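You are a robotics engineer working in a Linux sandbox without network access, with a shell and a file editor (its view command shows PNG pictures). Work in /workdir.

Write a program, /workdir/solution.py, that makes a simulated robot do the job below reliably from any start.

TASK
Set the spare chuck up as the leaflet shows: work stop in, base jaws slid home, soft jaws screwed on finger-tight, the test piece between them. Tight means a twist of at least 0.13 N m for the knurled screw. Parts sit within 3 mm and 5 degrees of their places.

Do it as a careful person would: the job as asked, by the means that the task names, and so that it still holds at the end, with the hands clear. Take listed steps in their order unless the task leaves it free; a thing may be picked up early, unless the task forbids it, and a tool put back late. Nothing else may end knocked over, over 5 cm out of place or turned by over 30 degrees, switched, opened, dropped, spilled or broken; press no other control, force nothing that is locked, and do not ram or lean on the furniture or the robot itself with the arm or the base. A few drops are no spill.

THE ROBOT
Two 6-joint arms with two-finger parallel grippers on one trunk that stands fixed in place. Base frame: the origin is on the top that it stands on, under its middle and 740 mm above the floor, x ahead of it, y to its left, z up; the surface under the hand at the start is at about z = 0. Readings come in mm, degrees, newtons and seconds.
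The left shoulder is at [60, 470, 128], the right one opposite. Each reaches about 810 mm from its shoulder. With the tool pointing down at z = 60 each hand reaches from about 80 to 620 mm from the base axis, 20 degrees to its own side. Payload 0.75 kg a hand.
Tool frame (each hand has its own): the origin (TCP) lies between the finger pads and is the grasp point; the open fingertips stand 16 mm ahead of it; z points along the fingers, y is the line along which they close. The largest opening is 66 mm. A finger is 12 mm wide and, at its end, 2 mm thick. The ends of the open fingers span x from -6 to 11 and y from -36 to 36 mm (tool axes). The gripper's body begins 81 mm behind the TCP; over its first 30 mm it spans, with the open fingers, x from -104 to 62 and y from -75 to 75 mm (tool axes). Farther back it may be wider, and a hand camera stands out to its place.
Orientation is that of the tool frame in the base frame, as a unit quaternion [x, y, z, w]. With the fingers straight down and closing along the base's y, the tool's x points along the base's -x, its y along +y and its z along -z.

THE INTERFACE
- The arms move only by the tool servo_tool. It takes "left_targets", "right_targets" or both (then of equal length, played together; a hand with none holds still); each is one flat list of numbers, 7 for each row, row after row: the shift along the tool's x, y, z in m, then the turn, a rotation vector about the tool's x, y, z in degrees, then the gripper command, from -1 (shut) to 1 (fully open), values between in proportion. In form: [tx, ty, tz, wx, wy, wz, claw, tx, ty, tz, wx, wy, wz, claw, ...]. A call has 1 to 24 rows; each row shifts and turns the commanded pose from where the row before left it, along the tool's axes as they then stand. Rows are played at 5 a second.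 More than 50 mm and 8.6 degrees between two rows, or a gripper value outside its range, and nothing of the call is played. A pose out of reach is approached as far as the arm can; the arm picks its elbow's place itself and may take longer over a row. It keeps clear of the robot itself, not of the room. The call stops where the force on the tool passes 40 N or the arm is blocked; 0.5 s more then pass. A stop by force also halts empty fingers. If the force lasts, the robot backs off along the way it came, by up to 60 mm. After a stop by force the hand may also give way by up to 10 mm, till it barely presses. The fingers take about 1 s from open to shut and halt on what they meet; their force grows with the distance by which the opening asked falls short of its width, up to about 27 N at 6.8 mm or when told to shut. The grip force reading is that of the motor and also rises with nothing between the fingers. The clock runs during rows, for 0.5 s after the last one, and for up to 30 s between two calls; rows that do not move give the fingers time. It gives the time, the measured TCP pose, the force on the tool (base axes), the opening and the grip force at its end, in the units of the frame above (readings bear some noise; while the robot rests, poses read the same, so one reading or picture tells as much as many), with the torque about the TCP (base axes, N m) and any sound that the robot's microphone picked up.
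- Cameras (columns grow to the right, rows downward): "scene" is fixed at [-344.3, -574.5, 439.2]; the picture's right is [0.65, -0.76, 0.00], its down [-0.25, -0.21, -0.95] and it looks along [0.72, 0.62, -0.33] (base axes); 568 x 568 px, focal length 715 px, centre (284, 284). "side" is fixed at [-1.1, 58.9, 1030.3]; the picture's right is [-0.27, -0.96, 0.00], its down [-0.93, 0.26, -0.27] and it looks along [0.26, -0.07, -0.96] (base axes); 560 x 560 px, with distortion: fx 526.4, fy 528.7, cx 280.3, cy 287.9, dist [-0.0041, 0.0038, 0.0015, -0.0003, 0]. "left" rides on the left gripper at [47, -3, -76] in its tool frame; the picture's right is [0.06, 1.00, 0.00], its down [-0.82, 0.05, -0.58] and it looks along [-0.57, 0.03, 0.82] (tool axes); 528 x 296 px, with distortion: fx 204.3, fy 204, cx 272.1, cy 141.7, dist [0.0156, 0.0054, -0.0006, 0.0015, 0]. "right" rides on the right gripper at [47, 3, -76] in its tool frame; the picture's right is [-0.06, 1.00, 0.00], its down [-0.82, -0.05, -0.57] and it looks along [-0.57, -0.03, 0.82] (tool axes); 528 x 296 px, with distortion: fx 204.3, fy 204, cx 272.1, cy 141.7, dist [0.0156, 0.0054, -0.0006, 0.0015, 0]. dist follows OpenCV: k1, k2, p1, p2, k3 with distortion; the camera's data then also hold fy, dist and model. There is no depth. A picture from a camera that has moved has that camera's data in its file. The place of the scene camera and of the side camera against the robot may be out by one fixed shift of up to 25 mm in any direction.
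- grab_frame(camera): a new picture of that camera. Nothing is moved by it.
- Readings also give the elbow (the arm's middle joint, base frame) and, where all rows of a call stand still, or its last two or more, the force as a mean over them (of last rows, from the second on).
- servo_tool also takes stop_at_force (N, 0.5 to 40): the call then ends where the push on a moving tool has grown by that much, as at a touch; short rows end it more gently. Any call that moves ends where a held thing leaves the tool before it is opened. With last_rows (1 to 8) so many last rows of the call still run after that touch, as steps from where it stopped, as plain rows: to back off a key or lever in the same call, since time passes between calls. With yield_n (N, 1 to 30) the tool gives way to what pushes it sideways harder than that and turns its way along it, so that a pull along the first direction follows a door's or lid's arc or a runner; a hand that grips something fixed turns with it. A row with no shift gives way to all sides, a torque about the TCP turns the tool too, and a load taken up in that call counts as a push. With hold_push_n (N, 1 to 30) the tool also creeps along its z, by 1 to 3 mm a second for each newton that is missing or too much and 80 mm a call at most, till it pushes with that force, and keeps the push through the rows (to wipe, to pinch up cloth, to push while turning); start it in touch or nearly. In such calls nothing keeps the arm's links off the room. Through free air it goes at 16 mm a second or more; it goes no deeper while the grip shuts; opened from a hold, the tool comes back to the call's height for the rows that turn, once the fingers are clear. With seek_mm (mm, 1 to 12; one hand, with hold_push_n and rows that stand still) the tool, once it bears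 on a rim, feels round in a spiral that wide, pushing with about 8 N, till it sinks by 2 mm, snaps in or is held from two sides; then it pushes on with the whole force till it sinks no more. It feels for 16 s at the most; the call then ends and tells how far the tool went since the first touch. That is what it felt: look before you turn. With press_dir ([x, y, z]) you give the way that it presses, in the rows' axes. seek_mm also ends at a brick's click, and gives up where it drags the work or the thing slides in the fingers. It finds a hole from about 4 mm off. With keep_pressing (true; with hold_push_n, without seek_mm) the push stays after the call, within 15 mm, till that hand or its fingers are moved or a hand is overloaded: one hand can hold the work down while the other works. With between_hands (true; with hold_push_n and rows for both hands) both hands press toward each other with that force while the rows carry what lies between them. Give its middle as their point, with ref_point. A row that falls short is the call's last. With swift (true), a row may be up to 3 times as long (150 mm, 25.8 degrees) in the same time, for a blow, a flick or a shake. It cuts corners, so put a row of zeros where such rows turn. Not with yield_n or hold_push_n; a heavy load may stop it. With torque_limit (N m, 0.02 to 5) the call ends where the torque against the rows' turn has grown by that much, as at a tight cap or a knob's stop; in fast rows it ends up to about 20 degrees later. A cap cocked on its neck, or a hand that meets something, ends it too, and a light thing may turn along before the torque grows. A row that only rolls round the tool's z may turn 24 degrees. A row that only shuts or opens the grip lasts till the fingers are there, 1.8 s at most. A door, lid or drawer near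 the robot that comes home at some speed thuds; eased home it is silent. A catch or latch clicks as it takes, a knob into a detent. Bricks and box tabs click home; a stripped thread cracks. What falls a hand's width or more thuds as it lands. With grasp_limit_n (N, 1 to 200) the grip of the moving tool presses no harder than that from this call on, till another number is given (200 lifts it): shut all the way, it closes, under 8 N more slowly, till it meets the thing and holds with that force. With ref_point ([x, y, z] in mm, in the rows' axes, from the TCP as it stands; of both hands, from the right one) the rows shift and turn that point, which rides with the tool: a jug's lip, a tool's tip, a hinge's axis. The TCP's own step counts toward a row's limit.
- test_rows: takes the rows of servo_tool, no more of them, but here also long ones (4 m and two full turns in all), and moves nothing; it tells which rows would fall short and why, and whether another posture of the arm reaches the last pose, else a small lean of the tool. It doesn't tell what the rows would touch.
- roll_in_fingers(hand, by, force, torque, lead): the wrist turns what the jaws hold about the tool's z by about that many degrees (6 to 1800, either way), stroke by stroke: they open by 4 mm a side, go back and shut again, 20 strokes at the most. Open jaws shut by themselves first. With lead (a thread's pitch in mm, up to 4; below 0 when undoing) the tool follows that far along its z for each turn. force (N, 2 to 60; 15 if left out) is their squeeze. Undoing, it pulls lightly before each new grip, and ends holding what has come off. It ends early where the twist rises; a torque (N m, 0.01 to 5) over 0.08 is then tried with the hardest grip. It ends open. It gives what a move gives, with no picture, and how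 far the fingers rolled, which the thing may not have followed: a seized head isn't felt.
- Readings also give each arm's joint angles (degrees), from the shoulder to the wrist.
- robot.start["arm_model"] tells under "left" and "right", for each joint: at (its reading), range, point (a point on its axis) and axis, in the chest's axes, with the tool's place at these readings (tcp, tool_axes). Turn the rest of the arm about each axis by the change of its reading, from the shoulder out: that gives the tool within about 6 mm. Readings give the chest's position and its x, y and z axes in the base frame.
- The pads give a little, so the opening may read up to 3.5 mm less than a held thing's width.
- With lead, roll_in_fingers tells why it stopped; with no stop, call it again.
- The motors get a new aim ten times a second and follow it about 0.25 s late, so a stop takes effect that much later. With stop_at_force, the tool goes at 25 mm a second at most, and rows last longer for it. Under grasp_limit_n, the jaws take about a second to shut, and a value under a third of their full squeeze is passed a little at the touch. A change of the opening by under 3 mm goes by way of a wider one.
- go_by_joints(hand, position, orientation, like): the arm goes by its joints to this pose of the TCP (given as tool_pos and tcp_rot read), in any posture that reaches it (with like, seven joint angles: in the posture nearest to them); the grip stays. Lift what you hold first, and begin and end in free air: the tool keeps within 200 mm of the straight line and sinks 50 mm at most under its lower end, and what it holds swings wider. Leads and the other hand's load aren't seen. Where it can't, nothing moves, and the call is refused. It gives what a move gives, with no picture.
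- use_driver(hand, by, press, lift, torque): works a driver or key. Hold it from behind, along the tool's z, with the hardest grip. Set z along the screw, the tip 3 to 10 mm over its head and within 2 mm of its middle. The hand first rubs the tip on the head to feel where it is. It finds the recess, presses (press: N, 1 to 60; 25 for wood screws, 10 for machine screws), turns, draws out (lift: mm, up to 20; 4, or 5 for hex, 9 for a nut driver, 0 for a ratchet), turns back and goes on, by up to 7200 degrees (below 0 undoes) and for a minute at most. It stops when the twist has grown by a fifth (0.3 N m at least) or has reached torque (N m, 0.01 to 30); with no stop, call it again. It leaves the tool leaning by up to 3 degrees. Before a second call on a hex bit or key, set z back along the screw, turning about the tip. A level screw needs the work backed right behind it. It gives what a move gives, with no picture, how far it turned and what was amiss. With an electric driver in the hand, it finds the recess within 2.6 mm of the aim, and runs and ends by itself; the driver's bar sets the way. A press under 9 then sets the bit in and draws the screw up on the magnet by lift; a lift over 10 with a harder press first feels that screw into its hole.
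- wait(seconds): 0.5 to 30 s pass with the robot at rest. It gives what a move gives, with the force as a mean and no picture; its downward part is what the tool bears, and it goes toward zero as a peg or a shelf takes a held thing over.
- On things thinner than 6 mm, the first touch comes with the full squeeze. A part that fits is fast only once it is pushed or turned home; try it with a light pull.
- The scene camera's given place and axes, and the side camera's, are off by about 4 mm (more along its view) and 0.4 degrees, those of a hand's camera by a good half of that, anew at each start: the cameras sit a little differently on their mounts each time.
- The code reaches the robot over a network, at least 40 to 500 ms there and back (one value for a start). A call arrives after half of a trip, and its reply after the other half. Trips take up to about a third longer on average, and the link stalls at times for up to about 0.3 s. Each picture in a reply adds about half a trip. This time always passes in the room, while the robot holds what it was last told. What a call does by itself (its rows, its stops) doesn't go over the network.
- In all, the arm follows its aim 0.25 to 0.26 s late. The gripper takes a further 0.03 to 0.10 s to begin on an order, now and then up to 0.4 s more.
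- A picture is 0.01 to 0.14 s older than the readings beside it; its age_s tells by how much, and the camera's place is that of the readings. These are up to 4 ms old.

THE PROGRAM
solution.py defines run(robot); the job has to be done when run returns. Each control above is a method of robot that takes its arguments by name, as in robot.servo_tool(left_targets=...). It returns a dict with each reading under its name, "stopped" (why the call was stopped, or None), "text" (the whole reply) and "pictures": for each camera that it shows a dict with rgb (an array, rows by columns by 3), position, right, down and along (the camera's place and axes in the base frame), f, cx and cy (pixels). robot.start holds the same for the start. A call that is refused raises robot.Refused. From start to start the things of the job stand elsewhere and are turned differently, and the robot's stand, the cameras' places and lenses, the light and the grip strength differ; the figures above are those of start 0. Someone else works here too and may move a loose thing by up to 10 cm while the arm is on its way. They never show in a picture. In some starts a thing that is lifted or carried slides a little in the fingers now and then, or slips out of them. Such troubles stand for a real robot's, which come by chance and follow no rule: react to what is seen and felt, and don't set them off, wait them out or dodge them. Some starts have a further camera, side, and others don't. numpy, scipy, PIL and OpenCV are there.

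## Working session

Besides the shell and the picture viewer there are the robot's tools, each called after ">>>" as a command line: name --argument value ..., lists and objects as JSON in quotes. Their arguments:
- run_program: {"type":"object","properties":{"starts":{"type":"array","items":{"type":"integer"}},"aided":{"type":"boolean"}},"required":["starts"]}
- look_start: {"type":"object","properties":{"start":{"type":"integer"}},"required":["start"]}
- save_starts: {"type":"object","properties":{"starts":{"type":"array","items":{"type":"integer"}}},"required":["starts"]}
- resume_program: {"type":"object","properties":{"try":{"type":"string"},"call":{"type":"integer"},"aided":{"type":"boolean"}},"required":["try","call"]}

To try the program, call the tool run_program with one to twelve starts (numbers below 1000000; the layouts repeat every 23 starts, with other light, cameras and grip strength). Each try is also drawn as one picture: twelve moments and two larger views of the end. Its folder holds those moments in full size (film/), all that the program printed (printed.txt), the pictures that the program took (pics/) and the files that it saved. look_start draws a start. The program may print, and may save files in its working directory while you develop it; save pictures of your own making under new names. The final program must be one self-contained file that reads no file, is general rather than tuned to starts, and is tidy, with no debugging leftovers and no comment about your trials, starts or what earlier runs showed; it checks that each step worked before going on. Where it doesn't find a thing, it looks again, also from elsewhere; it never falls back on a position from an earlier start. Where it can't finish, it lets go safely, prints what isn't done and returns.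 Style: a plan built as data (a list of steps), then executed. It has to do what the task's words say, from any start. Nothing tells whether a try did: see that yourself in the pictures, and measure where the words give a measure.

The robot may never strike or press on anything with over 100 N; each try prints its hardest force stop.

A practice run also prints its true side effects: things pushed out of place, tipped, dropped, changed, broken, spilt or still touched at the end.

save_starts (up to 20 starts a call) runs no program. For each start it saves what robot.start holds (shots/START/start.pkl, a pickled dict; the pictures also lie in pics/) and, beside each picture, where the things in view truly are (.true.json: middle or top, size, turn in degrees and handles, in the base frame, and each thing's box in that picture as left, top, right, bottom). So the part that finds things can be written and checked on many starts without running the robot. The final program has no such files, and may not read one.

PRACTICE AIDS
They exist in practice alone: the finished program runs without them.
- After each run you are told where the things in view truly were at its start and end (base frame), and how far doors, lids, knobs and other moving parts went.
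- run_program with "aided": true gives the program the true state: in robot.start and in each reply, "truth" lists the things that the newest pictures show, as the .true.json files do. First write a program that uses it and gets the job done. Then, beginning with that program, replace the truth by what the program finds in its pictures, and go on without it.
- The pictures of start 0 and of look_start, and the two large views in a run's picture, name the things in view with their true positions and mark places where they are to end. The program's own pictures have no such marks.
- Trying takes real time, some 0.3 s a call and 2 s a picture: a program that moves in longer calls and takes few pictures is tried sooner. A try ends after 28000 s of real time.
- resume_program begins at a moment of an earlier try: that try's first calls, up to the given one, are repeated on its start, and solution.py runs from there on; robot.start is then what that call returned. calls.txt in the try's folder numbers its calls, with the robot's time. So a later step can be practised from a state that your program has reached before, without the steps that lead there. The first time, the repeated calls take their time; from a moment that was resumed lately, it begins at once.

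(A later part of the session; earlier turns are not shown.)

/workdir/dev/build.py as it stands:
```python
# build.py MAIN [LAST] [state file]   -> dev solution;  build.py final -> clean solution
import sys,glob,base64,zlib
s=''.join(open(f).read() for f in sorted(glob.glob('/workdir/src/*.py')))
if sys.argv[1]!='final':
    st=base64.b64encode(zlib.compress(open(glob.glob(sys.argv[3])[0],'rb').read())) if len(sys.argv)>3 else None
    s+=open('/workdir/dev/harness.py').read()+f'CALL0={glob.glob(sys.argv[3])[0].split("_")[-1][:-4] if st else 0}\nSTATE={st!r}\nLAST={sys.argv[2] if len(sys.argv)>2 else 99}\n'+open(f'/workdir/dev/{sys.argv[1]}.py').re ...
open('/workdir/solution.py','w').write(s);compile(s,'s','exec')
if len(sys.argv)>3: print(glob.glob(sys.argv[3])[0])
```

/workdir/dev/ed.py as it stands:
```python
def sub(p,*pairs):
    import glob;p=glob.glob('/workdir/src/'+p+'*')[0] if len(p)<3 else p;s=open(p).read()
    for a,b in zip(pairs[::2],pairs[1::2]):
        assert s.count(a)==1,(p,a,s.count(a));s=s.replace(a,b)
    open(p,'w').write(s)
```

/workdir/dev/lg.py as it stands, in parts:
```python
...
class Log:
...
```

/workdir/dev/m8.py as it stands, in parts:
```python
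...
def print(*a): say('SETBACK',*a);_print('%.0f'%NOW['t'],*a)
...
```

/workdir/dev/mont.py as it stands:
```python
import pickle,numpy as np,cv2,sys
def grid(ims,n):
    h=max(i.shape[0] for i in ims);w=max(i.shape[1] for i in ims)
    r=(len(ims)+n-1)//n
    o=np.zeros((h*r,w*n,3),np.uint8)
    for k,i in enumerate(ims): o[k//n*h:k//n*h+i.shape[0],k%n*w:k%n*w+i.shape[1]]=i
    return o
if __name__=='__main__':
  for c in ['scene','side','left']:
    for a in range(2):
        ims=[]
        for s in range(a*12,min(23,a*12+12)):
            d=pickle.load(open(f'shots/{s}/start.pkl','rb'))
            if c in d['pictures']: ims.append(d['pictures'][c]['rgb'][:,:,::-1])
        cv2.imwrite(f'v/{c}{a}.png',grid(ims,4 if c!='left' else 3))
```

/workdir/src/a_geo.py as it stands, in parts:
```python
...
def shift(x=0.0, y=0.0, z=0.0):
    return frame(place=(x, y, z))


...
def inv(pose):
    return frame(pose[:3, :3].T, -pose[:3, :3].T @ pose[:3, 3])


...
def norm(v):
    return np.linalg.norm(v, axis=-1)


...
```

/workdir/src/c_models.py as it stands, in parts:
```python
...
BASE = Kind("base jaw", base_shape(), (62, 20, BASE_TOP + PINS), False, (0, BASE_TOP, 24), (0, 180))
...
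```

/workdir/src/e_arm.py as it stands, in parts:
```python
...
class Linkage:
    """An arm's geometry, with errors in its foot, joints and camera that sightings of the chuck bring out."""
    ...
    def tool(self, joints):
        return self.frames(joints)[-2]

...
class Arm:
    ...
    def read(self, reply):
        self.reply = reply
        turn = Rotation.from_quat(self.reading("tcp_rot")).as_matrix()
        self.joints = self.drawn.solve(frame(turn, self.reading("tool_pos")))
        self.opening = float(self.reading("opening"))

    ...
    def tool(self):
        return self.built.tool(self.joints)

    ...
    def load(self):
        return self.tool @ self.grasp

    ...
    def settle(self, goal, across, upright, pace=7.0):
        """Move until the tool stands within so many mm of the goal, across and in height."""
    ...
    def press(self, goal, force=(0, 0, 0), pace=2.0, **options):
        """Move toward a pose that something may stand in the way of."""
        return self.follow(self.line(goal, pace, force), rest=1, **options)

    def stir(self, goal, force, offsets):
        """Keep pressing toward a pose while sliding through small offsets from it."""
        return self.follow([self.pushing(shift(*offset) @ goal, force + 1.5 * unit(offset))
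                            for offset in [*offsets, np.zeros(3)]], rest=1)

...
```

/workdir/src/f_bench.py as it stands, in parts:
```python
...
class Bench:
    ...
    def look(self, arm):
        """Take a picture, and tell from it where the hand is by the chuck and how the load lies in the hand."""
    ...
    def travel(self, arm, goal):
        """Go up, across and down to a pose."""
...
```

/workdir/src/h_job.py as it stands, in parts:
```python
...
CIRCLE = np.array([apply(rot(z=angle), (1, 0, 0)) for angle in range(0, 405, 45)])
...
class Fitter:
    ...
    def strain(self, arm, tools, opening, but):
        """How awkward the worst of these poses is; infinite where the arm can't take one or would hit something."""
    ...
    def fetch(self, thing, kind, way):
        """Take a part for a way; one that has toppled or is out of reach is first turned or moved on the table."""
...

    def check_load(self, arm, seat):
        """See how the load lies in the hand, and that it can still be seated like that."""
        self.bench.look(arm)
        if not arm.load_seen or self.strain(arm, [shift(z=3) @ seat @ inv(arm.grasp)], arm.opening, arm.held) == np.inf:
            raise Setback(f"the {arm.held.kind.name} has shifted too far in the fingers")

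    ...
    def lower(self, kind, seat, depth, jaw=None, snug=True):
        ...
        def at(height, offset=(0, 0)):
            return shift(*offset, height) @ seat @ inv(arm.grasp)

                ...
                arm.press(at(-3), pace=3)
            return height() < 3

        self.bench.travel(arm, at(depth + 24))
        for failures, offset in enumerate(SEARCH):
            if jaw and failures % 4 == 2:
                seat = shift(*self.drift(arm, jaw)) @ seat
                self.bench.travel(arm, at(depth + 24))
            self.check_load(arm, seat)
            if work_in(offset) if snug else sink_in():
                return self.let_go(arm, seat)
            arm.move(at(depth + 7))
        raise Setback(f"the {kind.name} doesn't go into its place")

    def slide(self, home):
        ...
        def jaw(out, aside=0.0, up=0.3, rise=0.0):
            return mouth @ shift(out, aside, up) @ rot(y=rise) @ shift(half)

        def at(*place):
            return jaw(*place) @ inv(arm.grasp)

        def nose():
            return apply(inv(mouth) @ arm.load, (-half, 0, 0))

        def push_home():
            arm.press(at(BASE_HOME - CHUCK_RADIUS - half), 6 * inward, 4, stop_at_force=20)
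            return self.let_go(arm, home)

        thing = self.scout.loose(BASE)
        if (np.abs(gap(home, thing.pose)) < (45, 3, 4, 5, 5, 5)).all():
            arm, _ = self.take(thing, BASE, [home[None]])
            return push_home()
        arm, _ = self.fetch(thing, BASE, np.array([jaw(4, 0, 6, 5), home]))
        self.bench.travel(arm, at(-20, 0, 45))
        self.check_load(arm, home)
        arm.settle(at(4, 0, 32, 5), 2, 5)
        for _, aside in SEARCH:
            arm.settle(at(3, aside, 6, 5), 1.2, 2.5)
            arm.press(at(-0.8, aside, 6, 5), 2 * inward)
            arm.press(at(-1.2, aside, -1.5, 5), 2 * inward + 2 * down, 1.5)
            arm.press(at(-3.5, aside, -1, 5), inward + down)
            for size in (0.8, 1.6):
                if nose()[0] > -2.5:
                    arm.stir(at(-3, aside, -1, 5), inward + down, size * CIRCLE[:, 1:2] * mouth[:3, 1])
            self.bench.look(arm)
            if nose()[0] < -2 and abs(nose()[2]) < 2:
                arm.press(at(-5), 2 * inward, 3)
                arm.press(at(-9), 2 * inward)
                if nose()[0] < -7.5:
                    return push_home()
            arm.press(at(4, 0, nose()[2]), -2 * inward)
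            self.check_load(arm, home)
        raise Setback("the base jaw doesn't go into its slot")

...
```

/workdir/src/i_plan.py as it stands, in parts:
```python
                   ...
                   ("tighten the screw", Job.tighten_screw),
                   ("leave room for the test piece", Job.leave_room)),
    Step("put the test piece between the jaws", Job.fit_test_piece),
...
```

```bash
cd /workdir && awk '$1>=396 && $1<=470' runs/030_start55/trace.txt | cut -c1-200 | grep -v "look chuck"| head -36;  awk '/STEP slide a base jaw home \(slot 2\)/{f=1} /slot 3/{f=0} f' runs/030_start55/trace.txt | cut -c1-120 | grep -v "look chuck" | sed -n '2p;10,30p'; python3 dev/ov.py 030s55 1 2 37 38 40 42
```

```text
396 200  stir<slide 11 l [54.3 -1.6 -0.3 -1.6 -1.7 -0.4] o19.7 F[1 -3 -2]  
399 201  stir<slide 11 l [51.1 -1.3 -10.1 -1.6 -0.7 -0.4] o19.7 F[1 -3 -4]  
399   pic 46 see_load base jaw 0.69/0.59 183 [0.4 0.2 -0.4 0.4 0.1 -0.0]
401 203  press<slide 3 l [59.8 -0.4 -15.6 -0.7 -2.1 0.1] o19.7 F[-2 8 -3]  
401   pic 47 see_load base jaw 0.79/0.75 209 [-0.6 -0.2 0.4 -0.3 0.5 0.0]
403 205  move<settle 4 l [57.2 -1.0 -16.2 -1.4 -1.2 -0.5] o19.7 F[0 -6 -5]  
403 SETBACK slide a base jaw home (slot 3): something is in the way of the left hand
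405 206  travel<put_down 22 l [51.8 1.6 -24.8 -1.0 0.3 -0.8] o19.7 F[-3 3 -4]  stops so far: 1 stopped in row 4 (left hand): the arm was blocked; the commanded pose is now the measured one
406 207 go_by take_aim<travel 0 l [56.1 0.1 -9.7 -1.4 -0.9 -0.8] o19.7 F[-1 6 -4]  stops so far: 1
407 208  travel<put_down 22 l [50.1 11.1 -20.9 0.3 1.3 -6.3] o19.7 F[-1 8 -3]  stops so far: 2 stopped in row 5 (left hand): the arm was blocked; the commanded pose is now the measured one
408 209 go_by take_aim<travel 0 l [53.8 10.3 -6.6 -0.0 0.0 -6.3] o19.7 F[-1 2 -2]  stops so far: 2
410 210  travel<put_down 21 l [46.3 22.5 -32.9 1.2 2.9 -11.7] o19.7 F[2 -3 -2]  stops so far: 3 stopped in row 4 (left hand): the arm was blocked; the commanded pose is now the measured one
411 211 go_by take_aim<travel 0 l [51.0 22.2 -18.3 1.3 1.7 -12.0] o19.7 F[-3 8 -3]  stops so far: 3
411 PLAN base jaw [62 20 41] right pitch 0 cost 0 slack 173 [60 9 108 -1 65 121] [66 12 101 0 68 128] cpu 0.0
413 212  travel<park 24 l [42.7 54.6 -30.0 1.0 4.2 -8.6] o19.7 F[-1 0 -1]  stops so far: 4 stopped in row 6 (left hand): the arm was blocked; the commanded pose is now the measured one
414 213 go_by take_aim<travel 0 l [46.8 55.7 -20.2 0.8 3.4 -8.3] o19.7 F[-3 8 -4]  stops so far: 4
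414 SETBACK slide a base jaw home (slot 3): the left arm was stopped: stopped in row 6 (left hand): the arm was blocked; the commanded pose is now the measured one
416 214  travel<put_down 21 l [40.3 63.1 -13.0 1.6 4.9 -14.0] o19.7 F[-3 7 -4]  stops so far: 5 stopped in row 6 (left hand): the arm was blocked; the commanded pose is now the measured one
416 215 go_by take_aim<travel 0 l [44.4 62.4 -0.2 1.5 3.7 -13.8] o19.7 F[-4 7 -4]  stops so far: 5
421 216  travel<put_down 19 l [-271.8 160.3 -17.6 0.3 -0.7 -114.9] o19.7 F[2 -3 -4]  stops so far: 5
421   pic 48 see_load base jaw 0.80/0.76 210 [4.5 -0.1 5.0 -0.1 -5.0 -0.0]
423 218  move<settle 4 l [-271.0 159.3 -18.5 0.8 -0.9 -115.1] o19.7 F[2 -4 -3]  stops so far: 5
425 219  travel<put_down 3 l [-271.8 159.3 -15.1 1.2 -0.9 -115.0] o19.7 F[3 -3 -3]  stops so far: 5
425   pic 49 see_load base jaw 0.77/0.73 202 [0.0 -0.0 -0.0 -0.1 -0.0 -0.0]
427 221  move<settle 4 l [-272.3 159.6 -17.2 1.2 -0.8 -114.7] o19.7 F[3 -2 -3]  stops so far: 5
428 222  move<settle 3 l [-272.8 159.4 -18.3 1.4 -0.8 -114.7] o19.7 F[2 -3 -3]  stops so far: 5
429 223  move<settle 3 l [-274.2 158.5 -19.4 1.1 -1.0 -114.7] o19.7 F[2 -2 -2]  stops so far: 5
430 224  move<settle 3 l [-277.4 158.1 -21.6 0.9 -0.5 -114.6] o19.7 F[1 -3 -3]  stops so far: 5
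433 225  press<put_down 10 l [-278.5 157.5 -43.5 0.5 -0.6 -114.8] o19.7 F[-0 -0 -2]  stops so far: 5
434 226  ease<release 1 l [-276.3 157.7 -41.8 0.6 -0.5 -114.8] o19.7 F[-1 2 -5]  stops so far: 5
435 227  grip<release 1 l [219.7 205.3 45.8] o27.9 F[1 0 -2]  stops so far: 5
437 228  move<release 6 l [222.1 201.4 85.1] o27.9 F[0 -1 -3]  stops so far: 5
438 229  grip<release 1 l [222.8 201.9 86.1] o66.0 F[1 0 -3]  stops so far: 5
439 230  ease<recover 1 l [223.7 200.4 87.7] o66.0 F[-2 1 -2]  stops so far: 5
440 231  grip<recover 1 l [223.9 200.1 88.0] o66.0 F[-2 1 -2]  stops so far: 5
441 232  move<recover 3 l [225.3 198.3 115.1] o66.0 F[0 0 -3]  stops so far: 5
198 PLAN base jaw [62 20 41] left pitch 0 cost 0 slack 85 [-61 8 117 1 54 122] [-72 30 74 1 76 -131] cpu 0.0
220 90  travel<slide 10 l [31.1 1.5 43.2 0.4 -0.2 -0.0] o19.7 F[-0 4 -3]  
220   pic 25 see_load base jaw 0.86/0.81 197 [-0.2 0.2 0.1 0.2 1.0 -0.2]
223 92  move<settle 6 l [55.0 0.3 28.3 -0.2 4.8 0.1] o19.7 F[2 -5 -2]  
225 93  move<settle 5 l [54.2 -0.6 2.8 0.0 5.0 0.3] o19.7 F[0 -0 -2]  
226 94  press<slide 4 l [49.9 2.7 2.9 0.2 5.2 -0.3] o19.7 F[-1 6 -3]  
228 95  press<slide 7 l [49.9 2.3 -3.1 -0.0 4.9 -0.1] o19.7 F[-0 3 3]  
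229 96  press<slide 3 l [49.9 2.3 -3.0 0.2 4.6 -0.0] o19.7 F[-1 9 0]  
232 97  stir<slide 11 l [50.5 -0.5 -4.6 -0.1 4.7 0.0] o19.7 F[4 -1 4]  
235 98  stir<slide 11 l [47.8 0.6 -4.2 0.0 4.7 -0.4] o19.7 F[4 -6 -1]  
235   pic 26 see_load base jaw 0.77/0.69 177 [1.3 0.2 -2.2 0.2 0.6 -0.2]
237 100  press<slide 3 l [56.9 -0.1 -3.6 -0.1 -0.1 0.2] o19.7 F[-3 5 -3]  
237   pic 27 see_load base jaw 0.82/0.75 197 [-1.1 0.2 0.5 0.3 1.5 -0.0]
239 102  move<settle 2 l [53.1 -0.1 1.1 0.2 4.9 0.1] o19.7 F[2 -5 -2]  
240 103  press<slide 3 l [50.5 1.4 2.1 0.1 4.8 0.1] o19.7 F[-0 4 -6]  
242 104  press<slide 6 l [49.1 1.0 -3.2 -0.2 5.2 -0.1] o19.7 F[1 -0 -2]  
243 105  press<slide 3 l [48.4 1.1 -2.9 0.0 5.1 0.1] o19.7 F[-0 4 -3]  
243   pic 28 see_load base jaw 0.78/0.74 196 [-2.2 -0.4 1.8 -0.4 2.3 0.4]
245 107  press<slide 4 l [58.6 0.5 4.3 -0.1 -0.3 0.2] o19.7 F[-2 5 -4]  
245   pic 29 see_load base jaw 0.77/0.72 187 [1.7 0.6 -1.3 0.6 -1.6 -0.4]
247 109  move<settle 2 l [54.1 1.5 4.0 -0.1 5.0 -0.1] o19.7 F[3 -6 -4]  
248 110  move<settle 2 l [53.9 1.4 3.9 0.0 5.3 -0.0] o19.7 F[-2 3 -4]  
```

View /workdir/v/a.png

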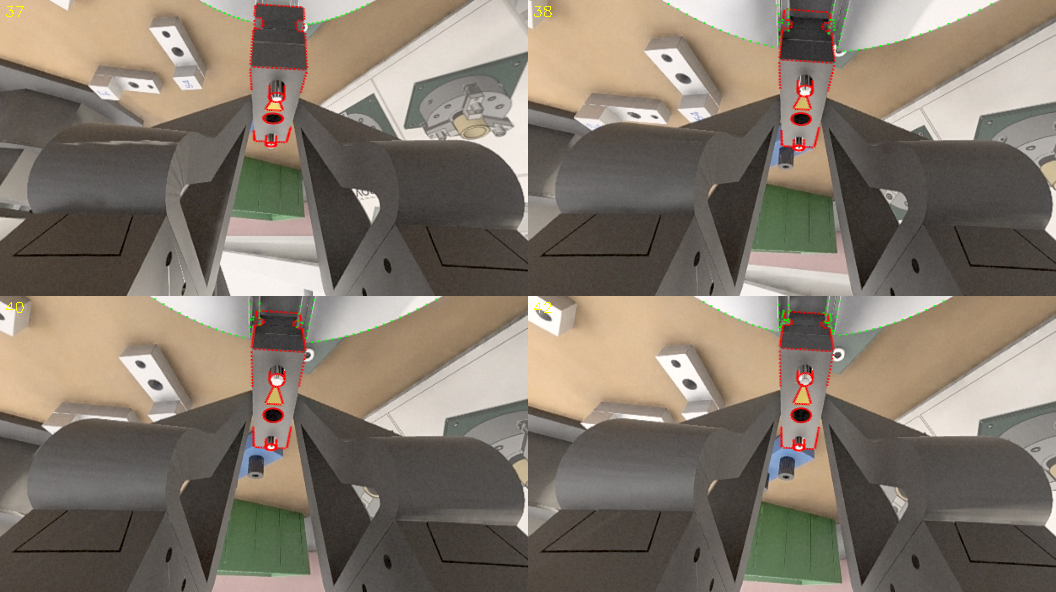

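```bash
cd /workdir && cat > dev/q17.py <<'EOF'
exec(open('/workdir/dev/lg.py').read())
L=Log('030s55',4);a=L.b.arms[0];print(a.built.errors,a.sag)
pic=0
for e in L.EV:
    if e[0]=='pic': pic=e[1]
    if e[0]=='view' and 37<=pic<=48: print('view',pic,e[6])
    if e[0]=='move' and (37<=pic<=41 or 45<=pic<=48): print(pic,'want',e[3][-1][:5],'aim',e[4][:5],'got',e[5][:5])
EOF
python3 dev/q17.py; ls runs/030_start55 | grep -v state; sed -n '205,209p' runs/030_start55/calls.txt | cut -c1-200
```

```text
[ 4.6 -9.2  0.5  0.   0.1  0.   0.  -0.  -0.  -0.6  0.1 -0.4 -0.6  0.   0.5 -0.  -0.1 -0. ] [ 0.1 -0.1 -0.2 -0.   0.   0.1]
view 37 [-77.1  35.8  59.7  10.4  56.7 -19.9]
37 want [-76.1  48.4  38.2   8.2  68.9] aim [-75.8  47.9  37.1   8.   69.3] got [-76.1  48.1  39.4   8.2  68.3]
37 want [-76.1  47.9  44.1   8.6  63.6] aim [-76.1  45.   43.4   8.7  63.5] got [-76.1  48.1  44.3   8.6  63.6]
37 want [-76.1  47.9  44.1   8.6  63.6] aim [-76.   44.6  42.6   8.4  63.9] got [-76.2  48.1  43.9   8.7  63.9]
view 38 [-76.2  46.2  49.    8.6  60.6 -18.1]
view 39 [-76.1  48.7  44.5   8.9  63.7 -17.4]
39 want [-75.6  58.1  23.    6.3  80.3] aim [-75.3  57.6  21.6   6.1  80.7] got [-75.6  57.7  24.2   6.2  79.9]
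39 want [-75.6  58.1  23.    6.3  80.3] aim [-75.4  57.8  21.4   6.4  80.7] got [-75.5  58.   23.6   6.2  80.1]
view 40 [-75.8  54.3  31.6   6.5  76.  -15.9]
view 41 [-75.1  58.3  24.4   5.3  79.1 -14.5]
41 want [-74.8  58.1  22.9   3.9  80. ] aim [-74.5  54.9  21.2   3.6  80.2] got [-74.8  57.7  24.2   3.9  79. ]
41 want [-74.8  58.1  22.9   3.9  80. ] aim [-74.7  56.8  20.9   3.8  80.5] got [-74.8  57.2  25.9   3.9  78.3]
41 want [-74.8  58.1  22.9   3.9  80. ] aim [-74.7  55.6  20.7   3.8  80.2] got [-74.7  57.4  24.2   3.8  78.8]
41 want [-74.8  58.1  22.9   3.9  80. ] aim [-74.8  58.8  20.4   4.   80.7] got [-74.7  58.7  23.6   3.9  79.4]
view 42 [-74.9  58.2  23.1   3.9  81.8 -14.1]
view 43 [-75.1  58.9  22.8   4.9  80.1 -14.6]
view 44 [-75.   59.   23.6   3.6  80.7 -14.1]
view 45 [-75.   61.1  22.5   4.8  79.9 -14.7]
45 want [-74.6  58.   23.    3.5  79.9] aim [-74.4  57.1  20.    3.2  81.1] got [-74.7  59.9  21.3   3.7  80.9]
45 want [-74.6  58.   23.    3.5  79.9] aim [-74.5  56.6  20.3   3.2  80.7] got [-74.7  59.7  22.1   3.5  80.1]
45 want [-74.6  58.   23.    3.5  79.9] aim [-74.5  56.1  20.5   3.3  81. ] got [-74.7  58.1  24.4   3.4  79.3]
45 want [-74.6  58.   23.    3.5  79.9] aim [-74.6  56.1  19.5   3.5  80.6] got [-74.7  58.1  23.4   3.5  79.1]
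view 46 [-74.8  58.9  23.2   3.2  81.5 -14. ]
view 47 [-75.   60.   22.4   4.5  79.8 -14.5]
47 want [-74.8  58.1  23.    3.6  79.9] aim [-74.5  56.1  20.1   3.4  81.2] got [-74.8  59.9  22.8   3.7  80.1]
47 want [-49.8   1.7 121.9 -13.9  66.1] aim [-49.6   0.9 119.1 -14.2  67.4] got [-49.5   2.9 119.2 -14.   67.2]
view 48 [-49.5   2.9 119.2 -14.   67.2 133.1]
48 want [-52.2   0.5 124.1 -10.2  61.3] aim [-52.3  -0.8 121.6 -10.1  61.9] got [-52.    1.3 121.5 -10.3  62.3]
48 want [-52.2   0.2 123.9 -10.2  61.9] aim [-52.3  -1.5 121.6 -10.1  62.4] got [-52.    0.5 121.6 -10.2  62.6]
calls.txt
ev.pkl
film
film.png
pics
printed.txt
solution.py
trace.txt
205 403.3 s servo_tool
206 404.8 s servo_tool
207 405.6 s go_by_joints
208 407.3 s servo_tool
209 408.2 s go_by_joints
```

```bash
cd /workdir && cat > dev/q18.py <<'EOF'
exec(open('/workdir/dev/lg.py').read())
bins=[(250,400),(400,500),(500,560),(560,610),(610,720)]
for d in sorted(glob.glob('runs/029_*')+glob.glob('runs/030_*')):
    EV=pickle.load(open(d+'/ev.pkl','rb'));out=d[-2:]
    for side in ('left','right'):
        lk=Linkage(side,0);R=[]
        for e in EV:
            if e[0]=='move' and e[1]==side:
                p=np.vstack([e[2],e[3]]);dq=p[-1]-p[-2];r=norm((lk.tool(e[5])-lk.foot)[:2,3])
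                R.append((r,dq[1],e[5][1]-e[4][1],e[5][1]-p[-1][1],dq[0],e[5][0]-e[4][0],dq[2],e[5][2]-e[4][2]))
        R=np.array(R);out+=' | '
        for lo,hi in bins[1:]:
            m=(R[:,0]>lo)&(R[:,0]<hi);u=R[m&(R[:,1]<-.1),2];dn=R[m&(R[:,1]>.1),2]
            out+=('%4.1f'%np.median(u) if len(u) else '   -')+('/%4.1f '%np.median(dn) if len(dn) else '/   - ')
        for k in (4,6): out+=' %.2f'%((np.median(R[R[:,k]<-.1,k+1])-np.median(R[R[:,k]>.1,k+1]))/2)
    print(out)
EOF
python3 dev/q18.py
```

```text
39 |  2.6/ 0.3  2.7/   -    -/ 0.6    -/   -  0.28 0.47 |  2.6/ 0.4  3.1/ 0.4    -/   -  3.4/ 0.6  0.23 0.50
41 |  2.3/ 0.2  2.9/ 0.5  4.0/ 0.8    -/   -  0.21 0.37 |    -/ 0.1  2.9/ 0.5  3.0/ 0.2    -/   -  0.15 0.41
45 |  3.3/ 0.8    -/   -  3.1/ 1.0  3.8/ 1.3  0.40 0.19 |  2.4/ 0.2  3.0/ 0.4  2.9/ 0.3    -/ 0.2  0.21 0.39
46 |  2.5/ 0.1  2.9/   -    -/ 1.0    -/   -  0.19 0.40 |  2.5/ 0.5  2.9/ 0.6    -/ 1.0  3.7/ 1.3  0.21 0.40
47 |  2.5/ 0.3    -/ 0.6  3.6/ 0.7    -/   -  0.22 0.38 |  2.8/ 0.4  2.7/ 0.5  3.2/-0.1    -/   -  0.23 0.32
48 |  2.2/ 0.1  2.6/ 0.3    -/   -    -/   -  0.15 0.39 |  2.1/ 0.1  2.6/ 0.3  2.8/ 0.3  2.6/ 0.2  0.15 0.40
49 |  2.3/ 0.2  2.7/ 0.7  3.7/ 1.0    -/   -  0.20 0.45 |  2.2/ 0.1  2.6/ 0.1    -/   -  2.3/-0.2  0.29 0.59
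50 |  2.9/ 0.1  2.6/ 0.4  2.4/   -    -/ 0.8  0.17 0.46 |  2.2/ 0.1  2.5/ 0.3  2.9/ 0.4    -/   -  0.23 0.48
51 |  3.0/ 0.3  3.6/ 0.7  3.1/ 1.0    -/ 0.9  0.22 0.50 |  2.5/ 0.3    -/ 0.3  3.0/ 0.5    -/   -  0.19 0.48
52 |  2.4/ 0.2  3.0/ 0.3    -/   -  3.3/ 0.2  0.14 0.34 |    -/ 0.5  2.6/ 0.3    -/   -  3.0/ 0.4  0.27 0.51
53 |  2.6/ 0.3  3.3/ 0.5  2.6/ 0.9  3.9/ 1.1  0.18 0.38 |  2.6/ 0.2    -/   -  2.7/ 0.4    -/   -  0.13 0.45
54 |  2.2/ 0.2  2.6/ 0.2  2.5/ 0.3    -/   -  0.21 0.49 |  2.6/ 0.3    -/   -  2.9/ 0.6  3.0/ 0.5  0.27 0.45
55 |  2.6/ 0.0  3.1/ 0.5  2.8/   -  2.5/ 0.2  0.25 0.51 |  2.2/ 0.2    -/   -    -/   -    -/   -  0.26 0.34
56 |  2.5/ 0.3  2.5/ 1.1    -/ 0.7  3.6/ 0.7  0.21 0.51 |  2.3/ 0.2  3.5/ 0.4  3.4/ 0.5  3.6/ 0.5  0.19 0.41
57 |  2.6/ 0.3  2.7/ 0.4  2.5/ 1.0    -/ 0.7  0.24 0.35 |  2.7/ 0.4    -/ 0.7  2.7/ 0.7    -/   -  0.09 0.32
58 |  2.3/ 0.1  2.4/ 0.5  3.1/ 0.2    -/   -  0.17 0.47 |  2.5/ 0.3  2.6/ 0.3  3.2/ 0.2    -/   -  0.18 0.53
59 |  2.5/ 0.1  3.6/ 0.5    -/   -    -/   -  0.22 0.35 |  2.5/ 0.3    -/   -  3.0/ 0.4  3.3/ 0.1  0.18 0.42
60 |  2.2/ 0.2  2.3/ 0.8  2.8/ 0.6    -/   -  0.18 0.47 |  2.5/ 0.4  2.6/ 0.1    -/   -  2.9/ 0.2  0.23 0.58
61 |  2.2/ 0.3  2.7/ 0.2    -/ 0.5    -/   -  0.16 0.43 |  2.7/ 0.3  3.0/ 0.4  3.3/ 0.6  3.9/ 1.4  0.19 0.50
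62 |  2.3/ 0.2  2.1/ 0.2    -/ 0.3    -/   -  0.22 0.46 |  2.8/ 0.4  2.8/ 0.4    -/   -  3.5/ 0.6  0.18 0.50
63 |  2.3/ 0.2  2.6/ 0.1  2.8/ 0.4  3.2/ 0.5  0.17 0.45 |  2.9/ 0.2  2.9/ 0.5  2.6/ 0.3    -/   -  0.19 0.60
64 |  2.2/ 0.2  2.6/ 0.6  3.8/ 0.4    -/   -  0.20 0.41 |    -/ 0.5  3.0/ 0.4  3.2/ 0.5    -/   -  0.18 0.47
65 |  2.3/ 0.3  2.7/ 0.6  2.5/ 0.2  2.4/-0.3  0.25 0.50 |  2.1/ 0.2  2.9/ 0.4  2.8/ 0.1    -/   -  0.20 0.46
66 |  2.5/ 0.2  2.5/ 0.3  3.3/ 0.4    -/   -  0.20 0.52 |  2.4/ 0.3  2.8/ 0.6    -/   -    -/   -  0.22 0.42
```

```bash
cd /workdir && show(){ awk "/STEP slide a base jaw home \(slot $2\)/{f=1;next} /STEP/{f=0} f" runs/$1/trace.txt | grep -v "look chuck" | sed -n "1p;$3" | sed -E 's/^[0-9]+ +[0-9]* +//; s/<slide//; s/ o19.[0-9]//; s/base jaw//' | cut -c1-100; }; show 030_start58 3 '11,44p'; echo; show 030_start66 3 '11,32p'; echo; show 029_start52 3 '11,32p'
```

```text
237 PLAN  [62 20 41] left pitch 10 cost 10 slack 96 [-56 -16 146 8 58 -143] [-67 28 77 2 65 -8] cpu 
pic 30 see_load  0.66/0.56 175 [1.1 0.1 0.1 -0.0 -0.7 0.0]
move<settle 6 l [55.3 0.6 26.5 -0.1 5.2 0.3] F[-3 8 -4]  
move<settle 5 l [52.3 -0.7 0.3 -0.1 5.4 0.0] F[3 -9 -2]  
move<settle 2 l [53.3 -0.4 5.5 -0.1 4.9 0.0] F[2 -5 -4]  
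press 3 l [49.5 -0.1 -0.1 0.0 5.3 0.0] F[3 -8 -3]  
press 4 l [48.4 -0.4 -7.2 0.0 5.0 0.0] F[5 -11 -0]  
press 3 l [46.0 -0.4 -4.5 -0.1 5.2 0.0] o20.0 F[5 -12 -2]  
pic 31 see_load  0.60/0.57 157 [-2.6 -0.5 0.4 -0.8 5.1 0.1]
press 5 l [54.4 -0.7 0.2 0.1 0.1 0.3] F[3 -7 -2]  
pic 32 see_load  0.72/0.68 186 [-0.3 0.1 -0.1 0.2 0.6 -0.1]
move<settle 2 l [51.9 0.4 0.5 -0.0 5.1 0.2] F[-2 6 -3]  
move<settle 2 l [52.2 0.6 0.6 -0.0 5.1 -0.0] F[-3 4 -3]  
move<settle 2 l [53.3 0.7 2.5 0.1 5.0 -0.0] F[-3 6 -5]  
press 3 l [49.8 -1.5 -0.4 -0.0 5.4 -0.1] F[3 -8 -2]  
press 4 l [50.8 -1.5 -4.1 -0.0 4.9 -0.0] F[3 -8 -2]  
press 3 l [49.5 -1.2 -2.8 -0.2 4.5 -0.1] F[4 -9 -1]  
stir 11 l [47.4 -0.3 -3.1 -0.0 5.1 0.2] F[-2 6 -3]  
pic 33 see_load  0.64/0.57 167 [-0.9 -0.0 -0.2 -0.0 2.0 0.0]
press 4 l [46.2 -0.4 -1.8 0.1 0.3 0.1] F[4 -7 -3]  
press 4 l [44.3 -0.7 -0.8 -0.0 -0.2 0.1] F[4 -6 -4]  
press 7 l [56.4 -0.2 -1.3 -0.1 -0.3 0.0] F[-3 6 -4]  
pic 34 see_load  0.68/0.63 175 [-1.8 -0.0 -0.2 -0.1 3.7 -0.1]
move<settle 2 l [54.8 -0.0 1.5 -0.0 4.9 0.2] F[-1 6 -4]  
press 4 l [49.9 -0.5 1.2 -0.0 5.3 -0.1] F[2 -8 -3]  
press 5 l [50.6 -0.4 -2.5 0.1 5.0 -0.1] F[0 -0 -0]  
press 3 l [49.5 -0.9 -2.7 -0.1 4.8 0.2] F[4 -8 -2]  
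stir 11 l [49.3 -1.4 -2.6 0.0 4.7 0.0] F[3 -7 -2]  
stir 11 l [49.2 -1.1 -2.6 -0.3 4.8 -0.1] F[0 -1 -1]  
pic 35 see_load  0.61/0.57 159 [-0.3 -0.5 0.2 -0.8 0.4 -0.1]
press 3 l [57.2 -0.9 2.0 -0.1 0.0 -0.2] F[3 -5 -3]  
pic 36 see_load  0.65/0.60 166 [-1.7 0.3 0.0 0.6 3.3 0.1]
move<settle 2 l [54.5 -0.8 3.5 -0.1 5.1 -0.0] F[-2 5 -4]  
press 4 l [50.5 -1.6 2.9 -0.1 5.1 -0.0] F[2 -6 -4]  
press 6 l [50.1 -1.0 -6.0 0.1 5.1 -0.1] F[1 -4 -0]  

247 PLAN  [62 20 41] left pitch 20 cost 20 slack 101 [-33 -3 135 -7 63 154] [-78 28 79 12 52 -19] cp
travel 24 l [28.9 -1.1 39.1 -0.2 0.8 0.0] F[-2 6 -4]  
pic 28 see_load  0.73/0.70 189 [-0.4 -0.1 0.7 -0.1 0.2 -0.1]
move<settle 6 l [52.2 -0.1 24.9 -0.1 5.7 0.1] F[-2 8 -4]  
move<settle 2 l [53.1 -0.1 27.6 -0.0 5.4 0.1] F[-0 0 -3]  
move<settle 5 l [54.4 -0.1 3.4 -0.2 5.0 0.1] F[2 -8 -1]  
press 4 l [49.2 -1.3 0.0 -0.2 5.4 -0.1] F[2 -9 -2]  
press 4 l [50.3 -0.6 -5.6 -0.1 4.8 0.3] F[3 -9 2]  
press 3 l [46.7 -0.9 -5.0 -0.1 5.2 -0.4] F[2 -12 -2]  
pic 29 see_load  0.63/0.58 151 [-3.9 -0.2 0.2 -0.4 7.5 0.1]
press 5 l [55.1 0.7 2.1 -0.2 0.1 0.0] F[2 -8 -3]  
pic 30 see_load  0.77/0.64 183 [0.1 0.2 -0.1 0.2 0.0 -0.2]
move<settle 2 l [50.3 -0.4 2.9 -0.1 5.5 -0.2] F[-1 7 -3]  
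move<settle 2 l [53.0 -0.6 3.0 -0.2 5.0 -0.3] F[-2 6 -3]  
press 3 l [49.6 -0.2 0.4 -0.1 5.5 0.0] F[2 -8 -3]  
press 5 l [49.7 -0.4 -3.3 -0.1 5.1 -0.1] F[2 -3 0]  
press 3 l [48.5 -0.2 -3.5 -0.1 4.8 0.2] F[2 -8 -1]  
stir 11 l [47.4 -0.3 -4.0 0.1 5.5 -0.2] F[0 -2 2]  
pic 31 see_load  0.69/0.61 162 [-3.1 -0.3 0.2 -0.5 5.0 -0.0]
press 4 l [46.6 -0.1 -2.6 -0.2 0.5 0.3] F[3 -8 -4]  
press 4 l [43.7 -0.1 -0.4 -0.1 0.1 0.2] F[3 -8 -4]  
press 7 l [54.7 0.1 -2.9 -0.3 0.3 0.1] F[-1 5 -3]  
pic 32 see_load  0.72/0.65 165 [-1.2 0.2 -0.3 0.2 3.7 0.0]

225 PLAN  [62 20 41] left pitch 0 cost 9 slack 121 [-29 -23 151 -2 54 153] [-69 22 86 -1 74 -11] cpu
press 4 l [49.9 -1.4 -0.8 -0.2 5.4 -0.1] F[3 -6 -3]  
press 4 l [50.6 0.2 -3.5 0.1 4.9 0.2] F[3 -6 -1]  
press 3 l [49.7 -0.4 -2.8 -0.3 4.5 -0.3] F[4 -9 -0]  
stir 11 l [48.0 0.4 -2.5 0.0 5.1 0.0] F[-2 3 -1]  
pic 26 see_load  0.75/0.70 172 [-0.5 -0.0 -0.1 -0.0 1.0 -0.1]
press 4 l [45.9 -0.3 -2.1 0.2 0.3 -0.1] F[3 -6 -3]  
press 4 l [43.9 0.2 -1.1 0.1 -0.1 -0.1] F[4 -7 -4]  
press 7 l [55.8 0.9 -2.3 0.1 -0.0 -0.1] F[-2 5 -4]  
pic 27 see_load  0.79/0.72 196 [-2.2 -0.1 0.3 -0.2 4.1 -0.0]
move<settle 2 l [53.3 -0.8 1.6 -0.2 5.2 -0.0] F[-2 4 -4]  
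press 3 l [49.9 -0.0 0.7 0.2 5.1 -0.0] F[2 -6 -3]  
press 5 l [50.5 -0.9 -3.1 -0.0 5.0 -0.1] F[1 -0 2]  
press 3 l [50.2 -0.8 -4.3 -0.1 4.6 -0.1] F[3 -10 -3]  
stir 11 l [48.4 -0.8 -4.2 -0.2 5.1 -0.1] F[0 -2 -5]  
pic 28 see_load  0.75/0.70 173 [2.4 -0.0 -0.1 0.0 -3.9 -0.2]
press 3 l [57.0 0.7 -2.9 0.0 -0.4 0.2] F[-1 1 -4]  
pic 29 see_load  0.81/0.75 185 [-0.2 0.0 0.3 -0.0 0.1 0.0]
move<settle 2 l [54.5 1.1 2.2 0.0 4.9 -0.1] F[-2 6 -3]  
press 4 l [49.6 -0.8 0.0 0.0 5.3 -0.1] F[4 -7 -2]  
press 4 l [50.3 -1.0 -3.3 -0.2 4.9 -0.1] F[1 -3 2]  
press 3 l [50.0 0.4 -2.6 0.1 4.5 0.2] F[1 -3 -3]  
stir 11 l [49.4 1.0 -2.7 0.0 4.6 0.0] F[-0 0 -0]  
```

```bash
cd /workdir && python3 - <<'EOF'
exec(open('dev/ed.py').read())
sub('h',
'''    def check_load(self, arm, seat):
        """See how the load lies in the hand, and that it can still be seated like that."""
        self.bench.look(arm)
        if not arm.load_seen or self.strain(arm, [shift(z=3) @ seat @ inv(arm.grasp)], arm.opening, arm.held) == np.inf:
''','''    def check_load(self, arm, way):
        """See how the load lies in the hand, and that it can still go its way like that."""
        self.bench.look(arm)
        if not arm.load_seen or self.strain(arm, shift(z=3) @ way @ inv(arm.grasp), arm.opening, arm.held) == np.inf:
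''',
'''            self.check_load(arm, seat)
''','''            self.check_load(arm, [seat])
''',
'''        def push_home():
''','''        def noses_in(aside):
            arm.settle(at(3, aside, 6, 5), 1.2, 2.5)
            arm.press(at(-0.8, aside, 6, 5), 2 * inward)
            arm.press(at(-1.2, aside, -1.5, 5), 2 * inward + 2 * down, 1.5)
            arm.press(at(-3.5, aside, -1, 5), inward + down)
            for size in (0.8, 1.6):
                if nose()[0] > -2.5:
                    arm.stir(at(-3, aside, -1, 5), inward + down, size * CIRCLE[:, 1:2] * mouth[:3, 1])
            self.bench.look(arm)
            return nose()[0] < -2 and -2 < nose()[2] < 4

        def runs_on(up=0.3):
            arm.press(at(-5), 2 * inward, 3)
            for _ in range(3):
                arm.press(at(-9, 0, up), 2 * inward)
                if nose()[0] < -7.5:
                    return True
                self.bench.look(arm)
                up -= np.clip((arm.load - home)[2, 3], -2, 2)
            return False

        def push_home():
''',
'''        arm, _ = self.fetch(thing, BASE, np.array([jaw(4, 0, 6, 5), home]))
        self.bench.travel(arm, at(-20, 0, 45))
        self.check_load(arm, home)
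''','''        way = np.array([jaw(4, 0, 6, 5), home])
        arm, _ = self.fetch(thing, BASE, way)
        self.bench.travel(arm, at(-20, 0, 45))
        self.check_load(arm, way)
''',
'''            arm.settle(at(3, aside, 6, 5), 1.2, 2.5)
            arm.press(at(-0.8, aside, 6, 5), 2 * inward)
            arm.press(at(-1.2, aside, -1.5, 5), 2 * inward + 2 * down, 1.5)
            arm.press(at(-3.5, aside, -1, 5), inward + down)
            for size in (0.8, 1.6):
                if nose()[0] > -2.5:
                    arm.stir(at(-3, aside, -1, 5), inward + down, size * CIRCLE[:, 1:2] * mouth[:3, 1])
            self.bench.look(arm)
            if nose()[0] < -2 and abs(nose()[2]) < 2:
                arm.press(at(-5), 2 * inward, 3)
                arm.press(at(-9), 2 * inward)
                if nose()[0] < -7.5:
                    return push_home()
            arm.press(at(4, 0, nose()[2]), -2 * inward)
            self.check_load(arm, home)
''','''            if noses_in(aside) and runs_on():
                return push_home()
            arm.press(at(4, 0, nose()[2]), -2 * inward)
            self.check_load(arm, way)
''')
EOF
awk '/STEP put the test piece/{f=1} /STEP bring/{f=0} f' runs/030_start66/trace.txt | grep -v "look chuck"| sed -E 's/^[0-9]+ +[0-9]* +//; s/ o52.[0-9]//; s/test piece//' | grep -E "press|see_load|measure|SETB|PLAN" | cut -c1-100; python3 dev/q6.py 030 2>/dev/null | head -14; grep -h "PLAN base" runs/030_*/trace.txt runs/029_*/trace.txt | awk '{print $13}' | sort -n | head -12 | tr '\n' ' '
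```

```text
978 PLAN  [53 53 48] left pitch 0 cost 12 slack 74 [-31 4 123 5 52 125] [-78 28 69 5 81 104] cpu 0.4
pic 89 measure  0.84/0.78 266 [-0.0 -0.5 0.2 0.1 0.0 -0.0]
pic 90 see_load  0.92/0.86 281 [0.2 0.1 1.0 0.2 0.4 0.0]
press<sink_in 7 l [-1.1 -1.6 26.3]t0.7 F[-1 -3 8]  
pic 91 see_load  0.91/0.80 276 [1.6 -0.5 0.4 -0.7 -2.4 0.0]
pic 92 see_load  0.93/0.87 282 [0.2 0.1 0.2 0.2 -0.2 -0.0]
press<sink_in 7 l [-0.3 -1.8 25.8]t0.8 o53.0 F[-1 1 12]  
pic 93 see_load  0.95/0.89 277 [1.0 -0.4 0.9 -0.6 -1.8 -0.0]
pic 94 see_load  0.91/0.84 263 [0.4 -0.0 -0.1 0.1 -0.2 -0.0]
press<sink_in 7 l [-0.8 -2.3 26.4]t0.8 F[-2 0 10]  
pic 95 see_load  0.93/0.88 259 [2.2 0.3 0.2 0.3 -4.0 -0.0]
pic 96 see_load  0.92/0.85 257 [0.3 0.0 0.2 0.1 -0.4 -0.0]
press<sink_in 6 l [1.4 -2.6 27.1]t1.2 F[2 -5 5]  
pic 97 see_load  0.93/0.87 260 [0.0 0.1 0.0 0.1 -0.0 -0.0]
pic 98 see_load  0.95/0.91 265 [-0.2 0.1 -0.2 0.1 0.1 -0.0]
press<sink_in 7 l [1.2 -1.1 21.7]t0.5 F[1 -5 -2]  
pic 99 see_load  0.93/0.86 261 [0.1 -0.0 0.2 0.1 -0.0 0.0]
press<sink_in 10 l [1.9 -3.3 1.5]t0.8 F[2 -3 13]  
pic 100 measure  0.77/0.70 238 [1.3 -3.1 0.8 0.3 0.0 -0.0]
1032 SETBACK put the  between the jaws: the test piece doesn't sit in its place
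1038 PLAN  [53 53 48] left pitch 0 cost 0 slack 75 [-78 28 68 5 82 104] [-78 27 70 5 81 104] cpu 0.2
pic 101 measure  0.82/0.78 247 [-0.2 -0.4 -0.2 0.0 -0.0 0.0]
pic 102 see_load  0.90/0.84 272 [0.0 0.2 1.5 0.3 0.9 0.0]
press<sink_in 7 l [0.2 0.2 22.5]t0.2 F[0 -4 -4]  
pic 103 see_load  0.88/0.84 263 [0.8 -0.1 0.5 0.4 -0.7 0.0]
press<sink_in 10 l [0.9 -0.9 2.5]t0.4 F[1 -1 10]  
pic 104 measure  0.85/0.78 247 [-0.5 -1.1 0.4 0.1 0.0 -0.0]
slack slack slack slack slack slack slack slack slack slack slack slack 
```

```bash
cd /workdir && python3 dev/build.py m1 5
```

```text
(no output)
```

>>> run_program --starts '[52,55,58,66]' --aided true

```text
start 52: the program ran to its end; ended at 260 s after 121 calls; force stops 0; side effects: none; picture: runs/031_start52/film.png
truly, at the start (base frame, mm): work stop middle [267.0, 248.0, 17.0], turned -86.0 degrees; base jaw middle [157.0, 277.0, 21.0], turned -162.0 degrees; soft jaw middle [95.0, -45.0, 15.0], turned 142.0 degrees; base jaw middle [65.0, 261.0, 21.0], turned -151.0 degrees; soft jaw middle [195.0, -65.0, 15.0], turned -53.0 degrees; base jaw middle [207.0, 384.0, 21.0], turned 176.0 degrees; soft jaw middle [158.0, -199.0, 15.0], turned -13.0 degrees; test piece middle [292.0, 367.0, 24.0], turned -114.0 degrees; knurled screw middle [300.0, -111.0, 25.0], turned -83.0 degrees; knurled screw middle [306.0, -160.0, 25.0], turned -83.0 degrees; knurled screw middle [312.0, -210.0, 25.0], turned -83.0 degrees; leaflet middle [464.0, 90.0, 133.0], turned -90.0 degrees; screw holder middle [306.0, -160.0, 12.0], turned -83.0 degrees; parts bin middle [435.0, -390.0, 63.0], turned -90.0 degrees
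truly, at the end (base frame, mm): work stop middle [185.0, 101.0, 69.0], turned -83.0 degrees; base jaw middle [125.0, 100.0, 69.0], turned -180.0 degrees; soft jaw middle [95.0, -45.0, 15.0], turned 142.0 degrees; base jaw middle [215.0, 152.0, 69.0], turned 60.0 degrees; soft jaw middle [195.0, -65.0, 15.0], turned -53.0 degrees; base jaw middle [215.0, 48.0, 69.0], turned -60.0 degrees; soft jaw middle [158.0, -199.0, 15.0], turned -13.0 degrees; test piece middle [292.0, 367.0, 24.0], turned -114.0 degrees; knurled screw middle [300.0, -111.0, 25.0], turned -83.0 degrees; knurled screw middle [306.0, -160.0, 25.0], turned -83.0 degrees; knurled screw middle [312.0, -210.0, 25.0], turned -83.0 degrees; leaflet middle [464.0, 90.0, 133.0], turned -90.0 degrees; screw holder middle [306.0, -160.0, 12.0], turned -83.0 degrees; parts bin middle [435.0, -390.0, 63.0], turned -90.0 degrees

start 55: the program ran to its end; ended at 287 s after 129 calls; force stops 0; side effects: none; picture: runs/031_start55/film.png
truly, at the start (base frame, mm): work stop middle [316.0, 112.0, 17.0], turned -83.0 degrees; base jaw middle [80.0, 88.0, 21.0], turned -169.0 degrees; soft jaw middle [73.0, -219.0, 15.0], turned -15.0 degrees; base jaw middle [233.0, 170.0, 21.0], turned 177.0 degrees; soft jaw middle [185.0, -233.0, 15.0], turned 130.0 degrees; base jaw middle [209.0, 222.0, 21.0], turned -175.0 degrees; soft jaw middle [142.0, -314.0, 15.0], turned 27.0 degrees; test piece middle [339.0, 289.0, 24.0], turned 112.0 degrees; knurled screw middle [300.0, -270.0, 25.0], turned -100.0 degrees; knurled screw middle [291.0, -319.0, 25.0], turned -100.0 degrees; knurled screw middle [282.0, -368.0, 25.0], turned -100.0 degrees; screw holder middle [291.0, -319.0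, 12.0], turned -100.0 degrees; g clamp middle [495.0, 390.0, 13.0], turned -80.0 degrees; parts bin middle [435.0, -540.0, 63.0], turned -90.0 degrees; leaflet middle [461.0, -42.0, 133.0], turned -89.0 degrees
truly, at the end (base frame, mm): work stop middle [185.0, -50.0, 69.0], turned -82.0 degrees; base jaw middle [125.0, -50.0, 69.0], turned 180.0 degrees; soft jaw middle [73.0, -219.0, 15.0], turned -15.0 degrees; base jaw middle [215.0, 2.0, 69.0], turned 60.0 degrees; soft jaw middle [185.0, -233.0, 15.0], turned 130.0 degrees; base jaw middle [215.0, -102.0, 69.0], turned -60.0 degrees; soft jaw middle [142.0, -314.0, 15.0], turned 27.0 degrees; test piece middle [339.0, 289.0, 24.0], turned 112.0 degrees; knurled screw middle [300.0, -270.0, 25.0], turned -100.0 degrees; knurled screw middle [291.0, -319.0, 25.0], turned -100.0 degrees; knurled screw middle [282.0, -368.0, 25.0], turned -100.0 degrees; screw holder middle [291.0, -319.0, 12.0], turned -100.0 degrees; leaflet middle [461.0, -42.0, 133.0], turned -89.0 degrees; parts bin middle [435.0, -540.0, 63.0], turned -90.0 degrees

start 58: the program ran to its end; ended at 276 s after 144 calls; force stops 0; side effects: none; picture: runs/031_start58/film.png
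truly, at the start (base frame, mm): work stop middle [369.0, 236.0, 17.0], turned -80.0 degrees; base jaw middle [189.0, 204.0, 21.0], turned -178.0 degrees; soft jaw middle [161.0, -118.0, 15.0], turned 15.0 degrees; base jaw middle [309.0, 312.0, 21.0], turned -146.0 degrees; soft jaw middle [137.0, -196.0, 15.0], turned 4.0 degrees; base jaw middle [182.0, 334.0, 21.0], turned 84.0 degrees; soft jaw middle [224.0, -234.0, 15.0], turned 27.0 degrees; test piece middle [350.0, 387.0, 24.0], turned 83.0 degrees; knurled screw middle [371.0, -114.0, 25.0], turned -125.0 degrees; knurled screw middle [342.0, -155.0, 25.0], turned -125.0 degrees; knurled screw middle [313.0, -196.0, 25.0], turned -125.0 degrees; screw holder middle [342.0, -155.0, 12.0], turned -125.0 degrees; leaflet middle [519.0, 50.0, 133.0], turned -90.0 degrees; parts bin middle [485.0, -440.0, 63.0], turned -90.0 degrees
truly, at the end (base frame, mm): work stop middle [235.0, 51.0, 69.0], turned -85.0 degrees; base jaw middle [175.0, 50.0, 69.0], turned -180.0 degrees; soft jaw middle [161.0, -118.0, 15.0], turned 15.0 degrees; base jaw middle [265.0, 102.0, 69.0], turned 60.0 degrees; soft jaw middle [137.0, -196.0, 15.0], turned 4.0 degrees; base jaw middle [266.0, -3.0, 69.0], turned -60.0 degrees; soft jaw middle [224.0, -234.0, 15.0], turned 27.0 degrees; test piece middle [350.0, 387.0, 24.0], turned 83.0 degrees; knurled screw middle [371.0, -114.0, 25.0], turned -125.0 degrees; knurled screw middle [342.0, -155.0, 25.0], turned -125.0 degrees; knurled screw middle [313.0, -196.0, 25.0], turned -125.0 degrees; screw holder middle [342.0, -155.0, 12.0], turned -125.0 degrees; leaflet middle [519.0, 50.0, 133.0], turned -90.0 degrees; parts bin middle [485.0, -440.0, 63.0], turned -90.0 degrees

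start 66: the program ran to its end; ended at 294 s after 133 calls; force stops 0; side effects: none; picture: runs/031_start66/film.png
truly, at the start (base frame, mm): work stop middle [277.0, 158.0, 17.0], turned -88.0 degrees; base jaw middle [97.0, 179.0, 21.0], turned -167.0 degrees; soft jaw middle [177.0, -161.0, 15.0], turned 2.0 degrees; base jaw middle [177.0, 178.0, 21.0], turned 37.0 degrees; soft jaw middle [78.0, -228.0, 15.0], turned -17.0 degrees; base jaw middle [224.0, 332.0, 21.0], turned -178.0 degrees; soft jaw middle [58.0, -290.0, 15.0], turned -156.0 degrees; test piece middle [350.0, 320.0, 24.0], turned -67.0 degrees; knurled screw middle [287.0, -237.0, 25.0], turned -82.0 degrees; knurled screw middle [294.0, -287.0, 25.0], turned -82.0 degrees; knurled screw middle [301.0, -336.0, 25.0], turned -82.0 degrees; parts bin middle [435.0, -490.0, 63.0], turned -90.0 degrees; screw holder middle [294.0, -287.0, 12.0], turned -82.0 degrees; g clamp middle [495.0, 440.0, 13.0], turned -80.0 degrees
truly, at the end (base frame, mm): work stop middle [185.0, 0.0, 69.0], turned -90.0 degrees; base jaw middle [215.0, 52.0, 69.0], turned 60.0 degrees; soft jaw middle [177.0, -161.0, 15.0], turned 2.0 degrees; base jaw middle [125.0, 0.0, 69.0], turned -180.0 degrees; soft jaw middle [78.0, -228.0, 15.0], turned -17.0 degrees; base jaw middle [215.0, -52.0, 69.0], turned -60.0 degrees; soft jaw middle [58.0, -290.0, 15.0], turned -156.0 degrees; test piece middle [350.0, 320.0, 24.0], turned -67.0 degrees; knurled screw middle [287.0, -237.0, 25.0], turned -82.0 degrees; knurled screw middle [294.0, -287.0, 25.0], turned -82.0 degrees; knurled screw middle [301.0, -336.0, 25.0], turned -82.0 degrees; leaflet middle [433.0, 44.0, 133.0], turned -94.0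 degrees; screw holder middle [294.0, -287.0, 12.0], turned -82.0 degrees; parts bin middle [435.0, -490.0, 63.0], turned -90.0 degrees
```

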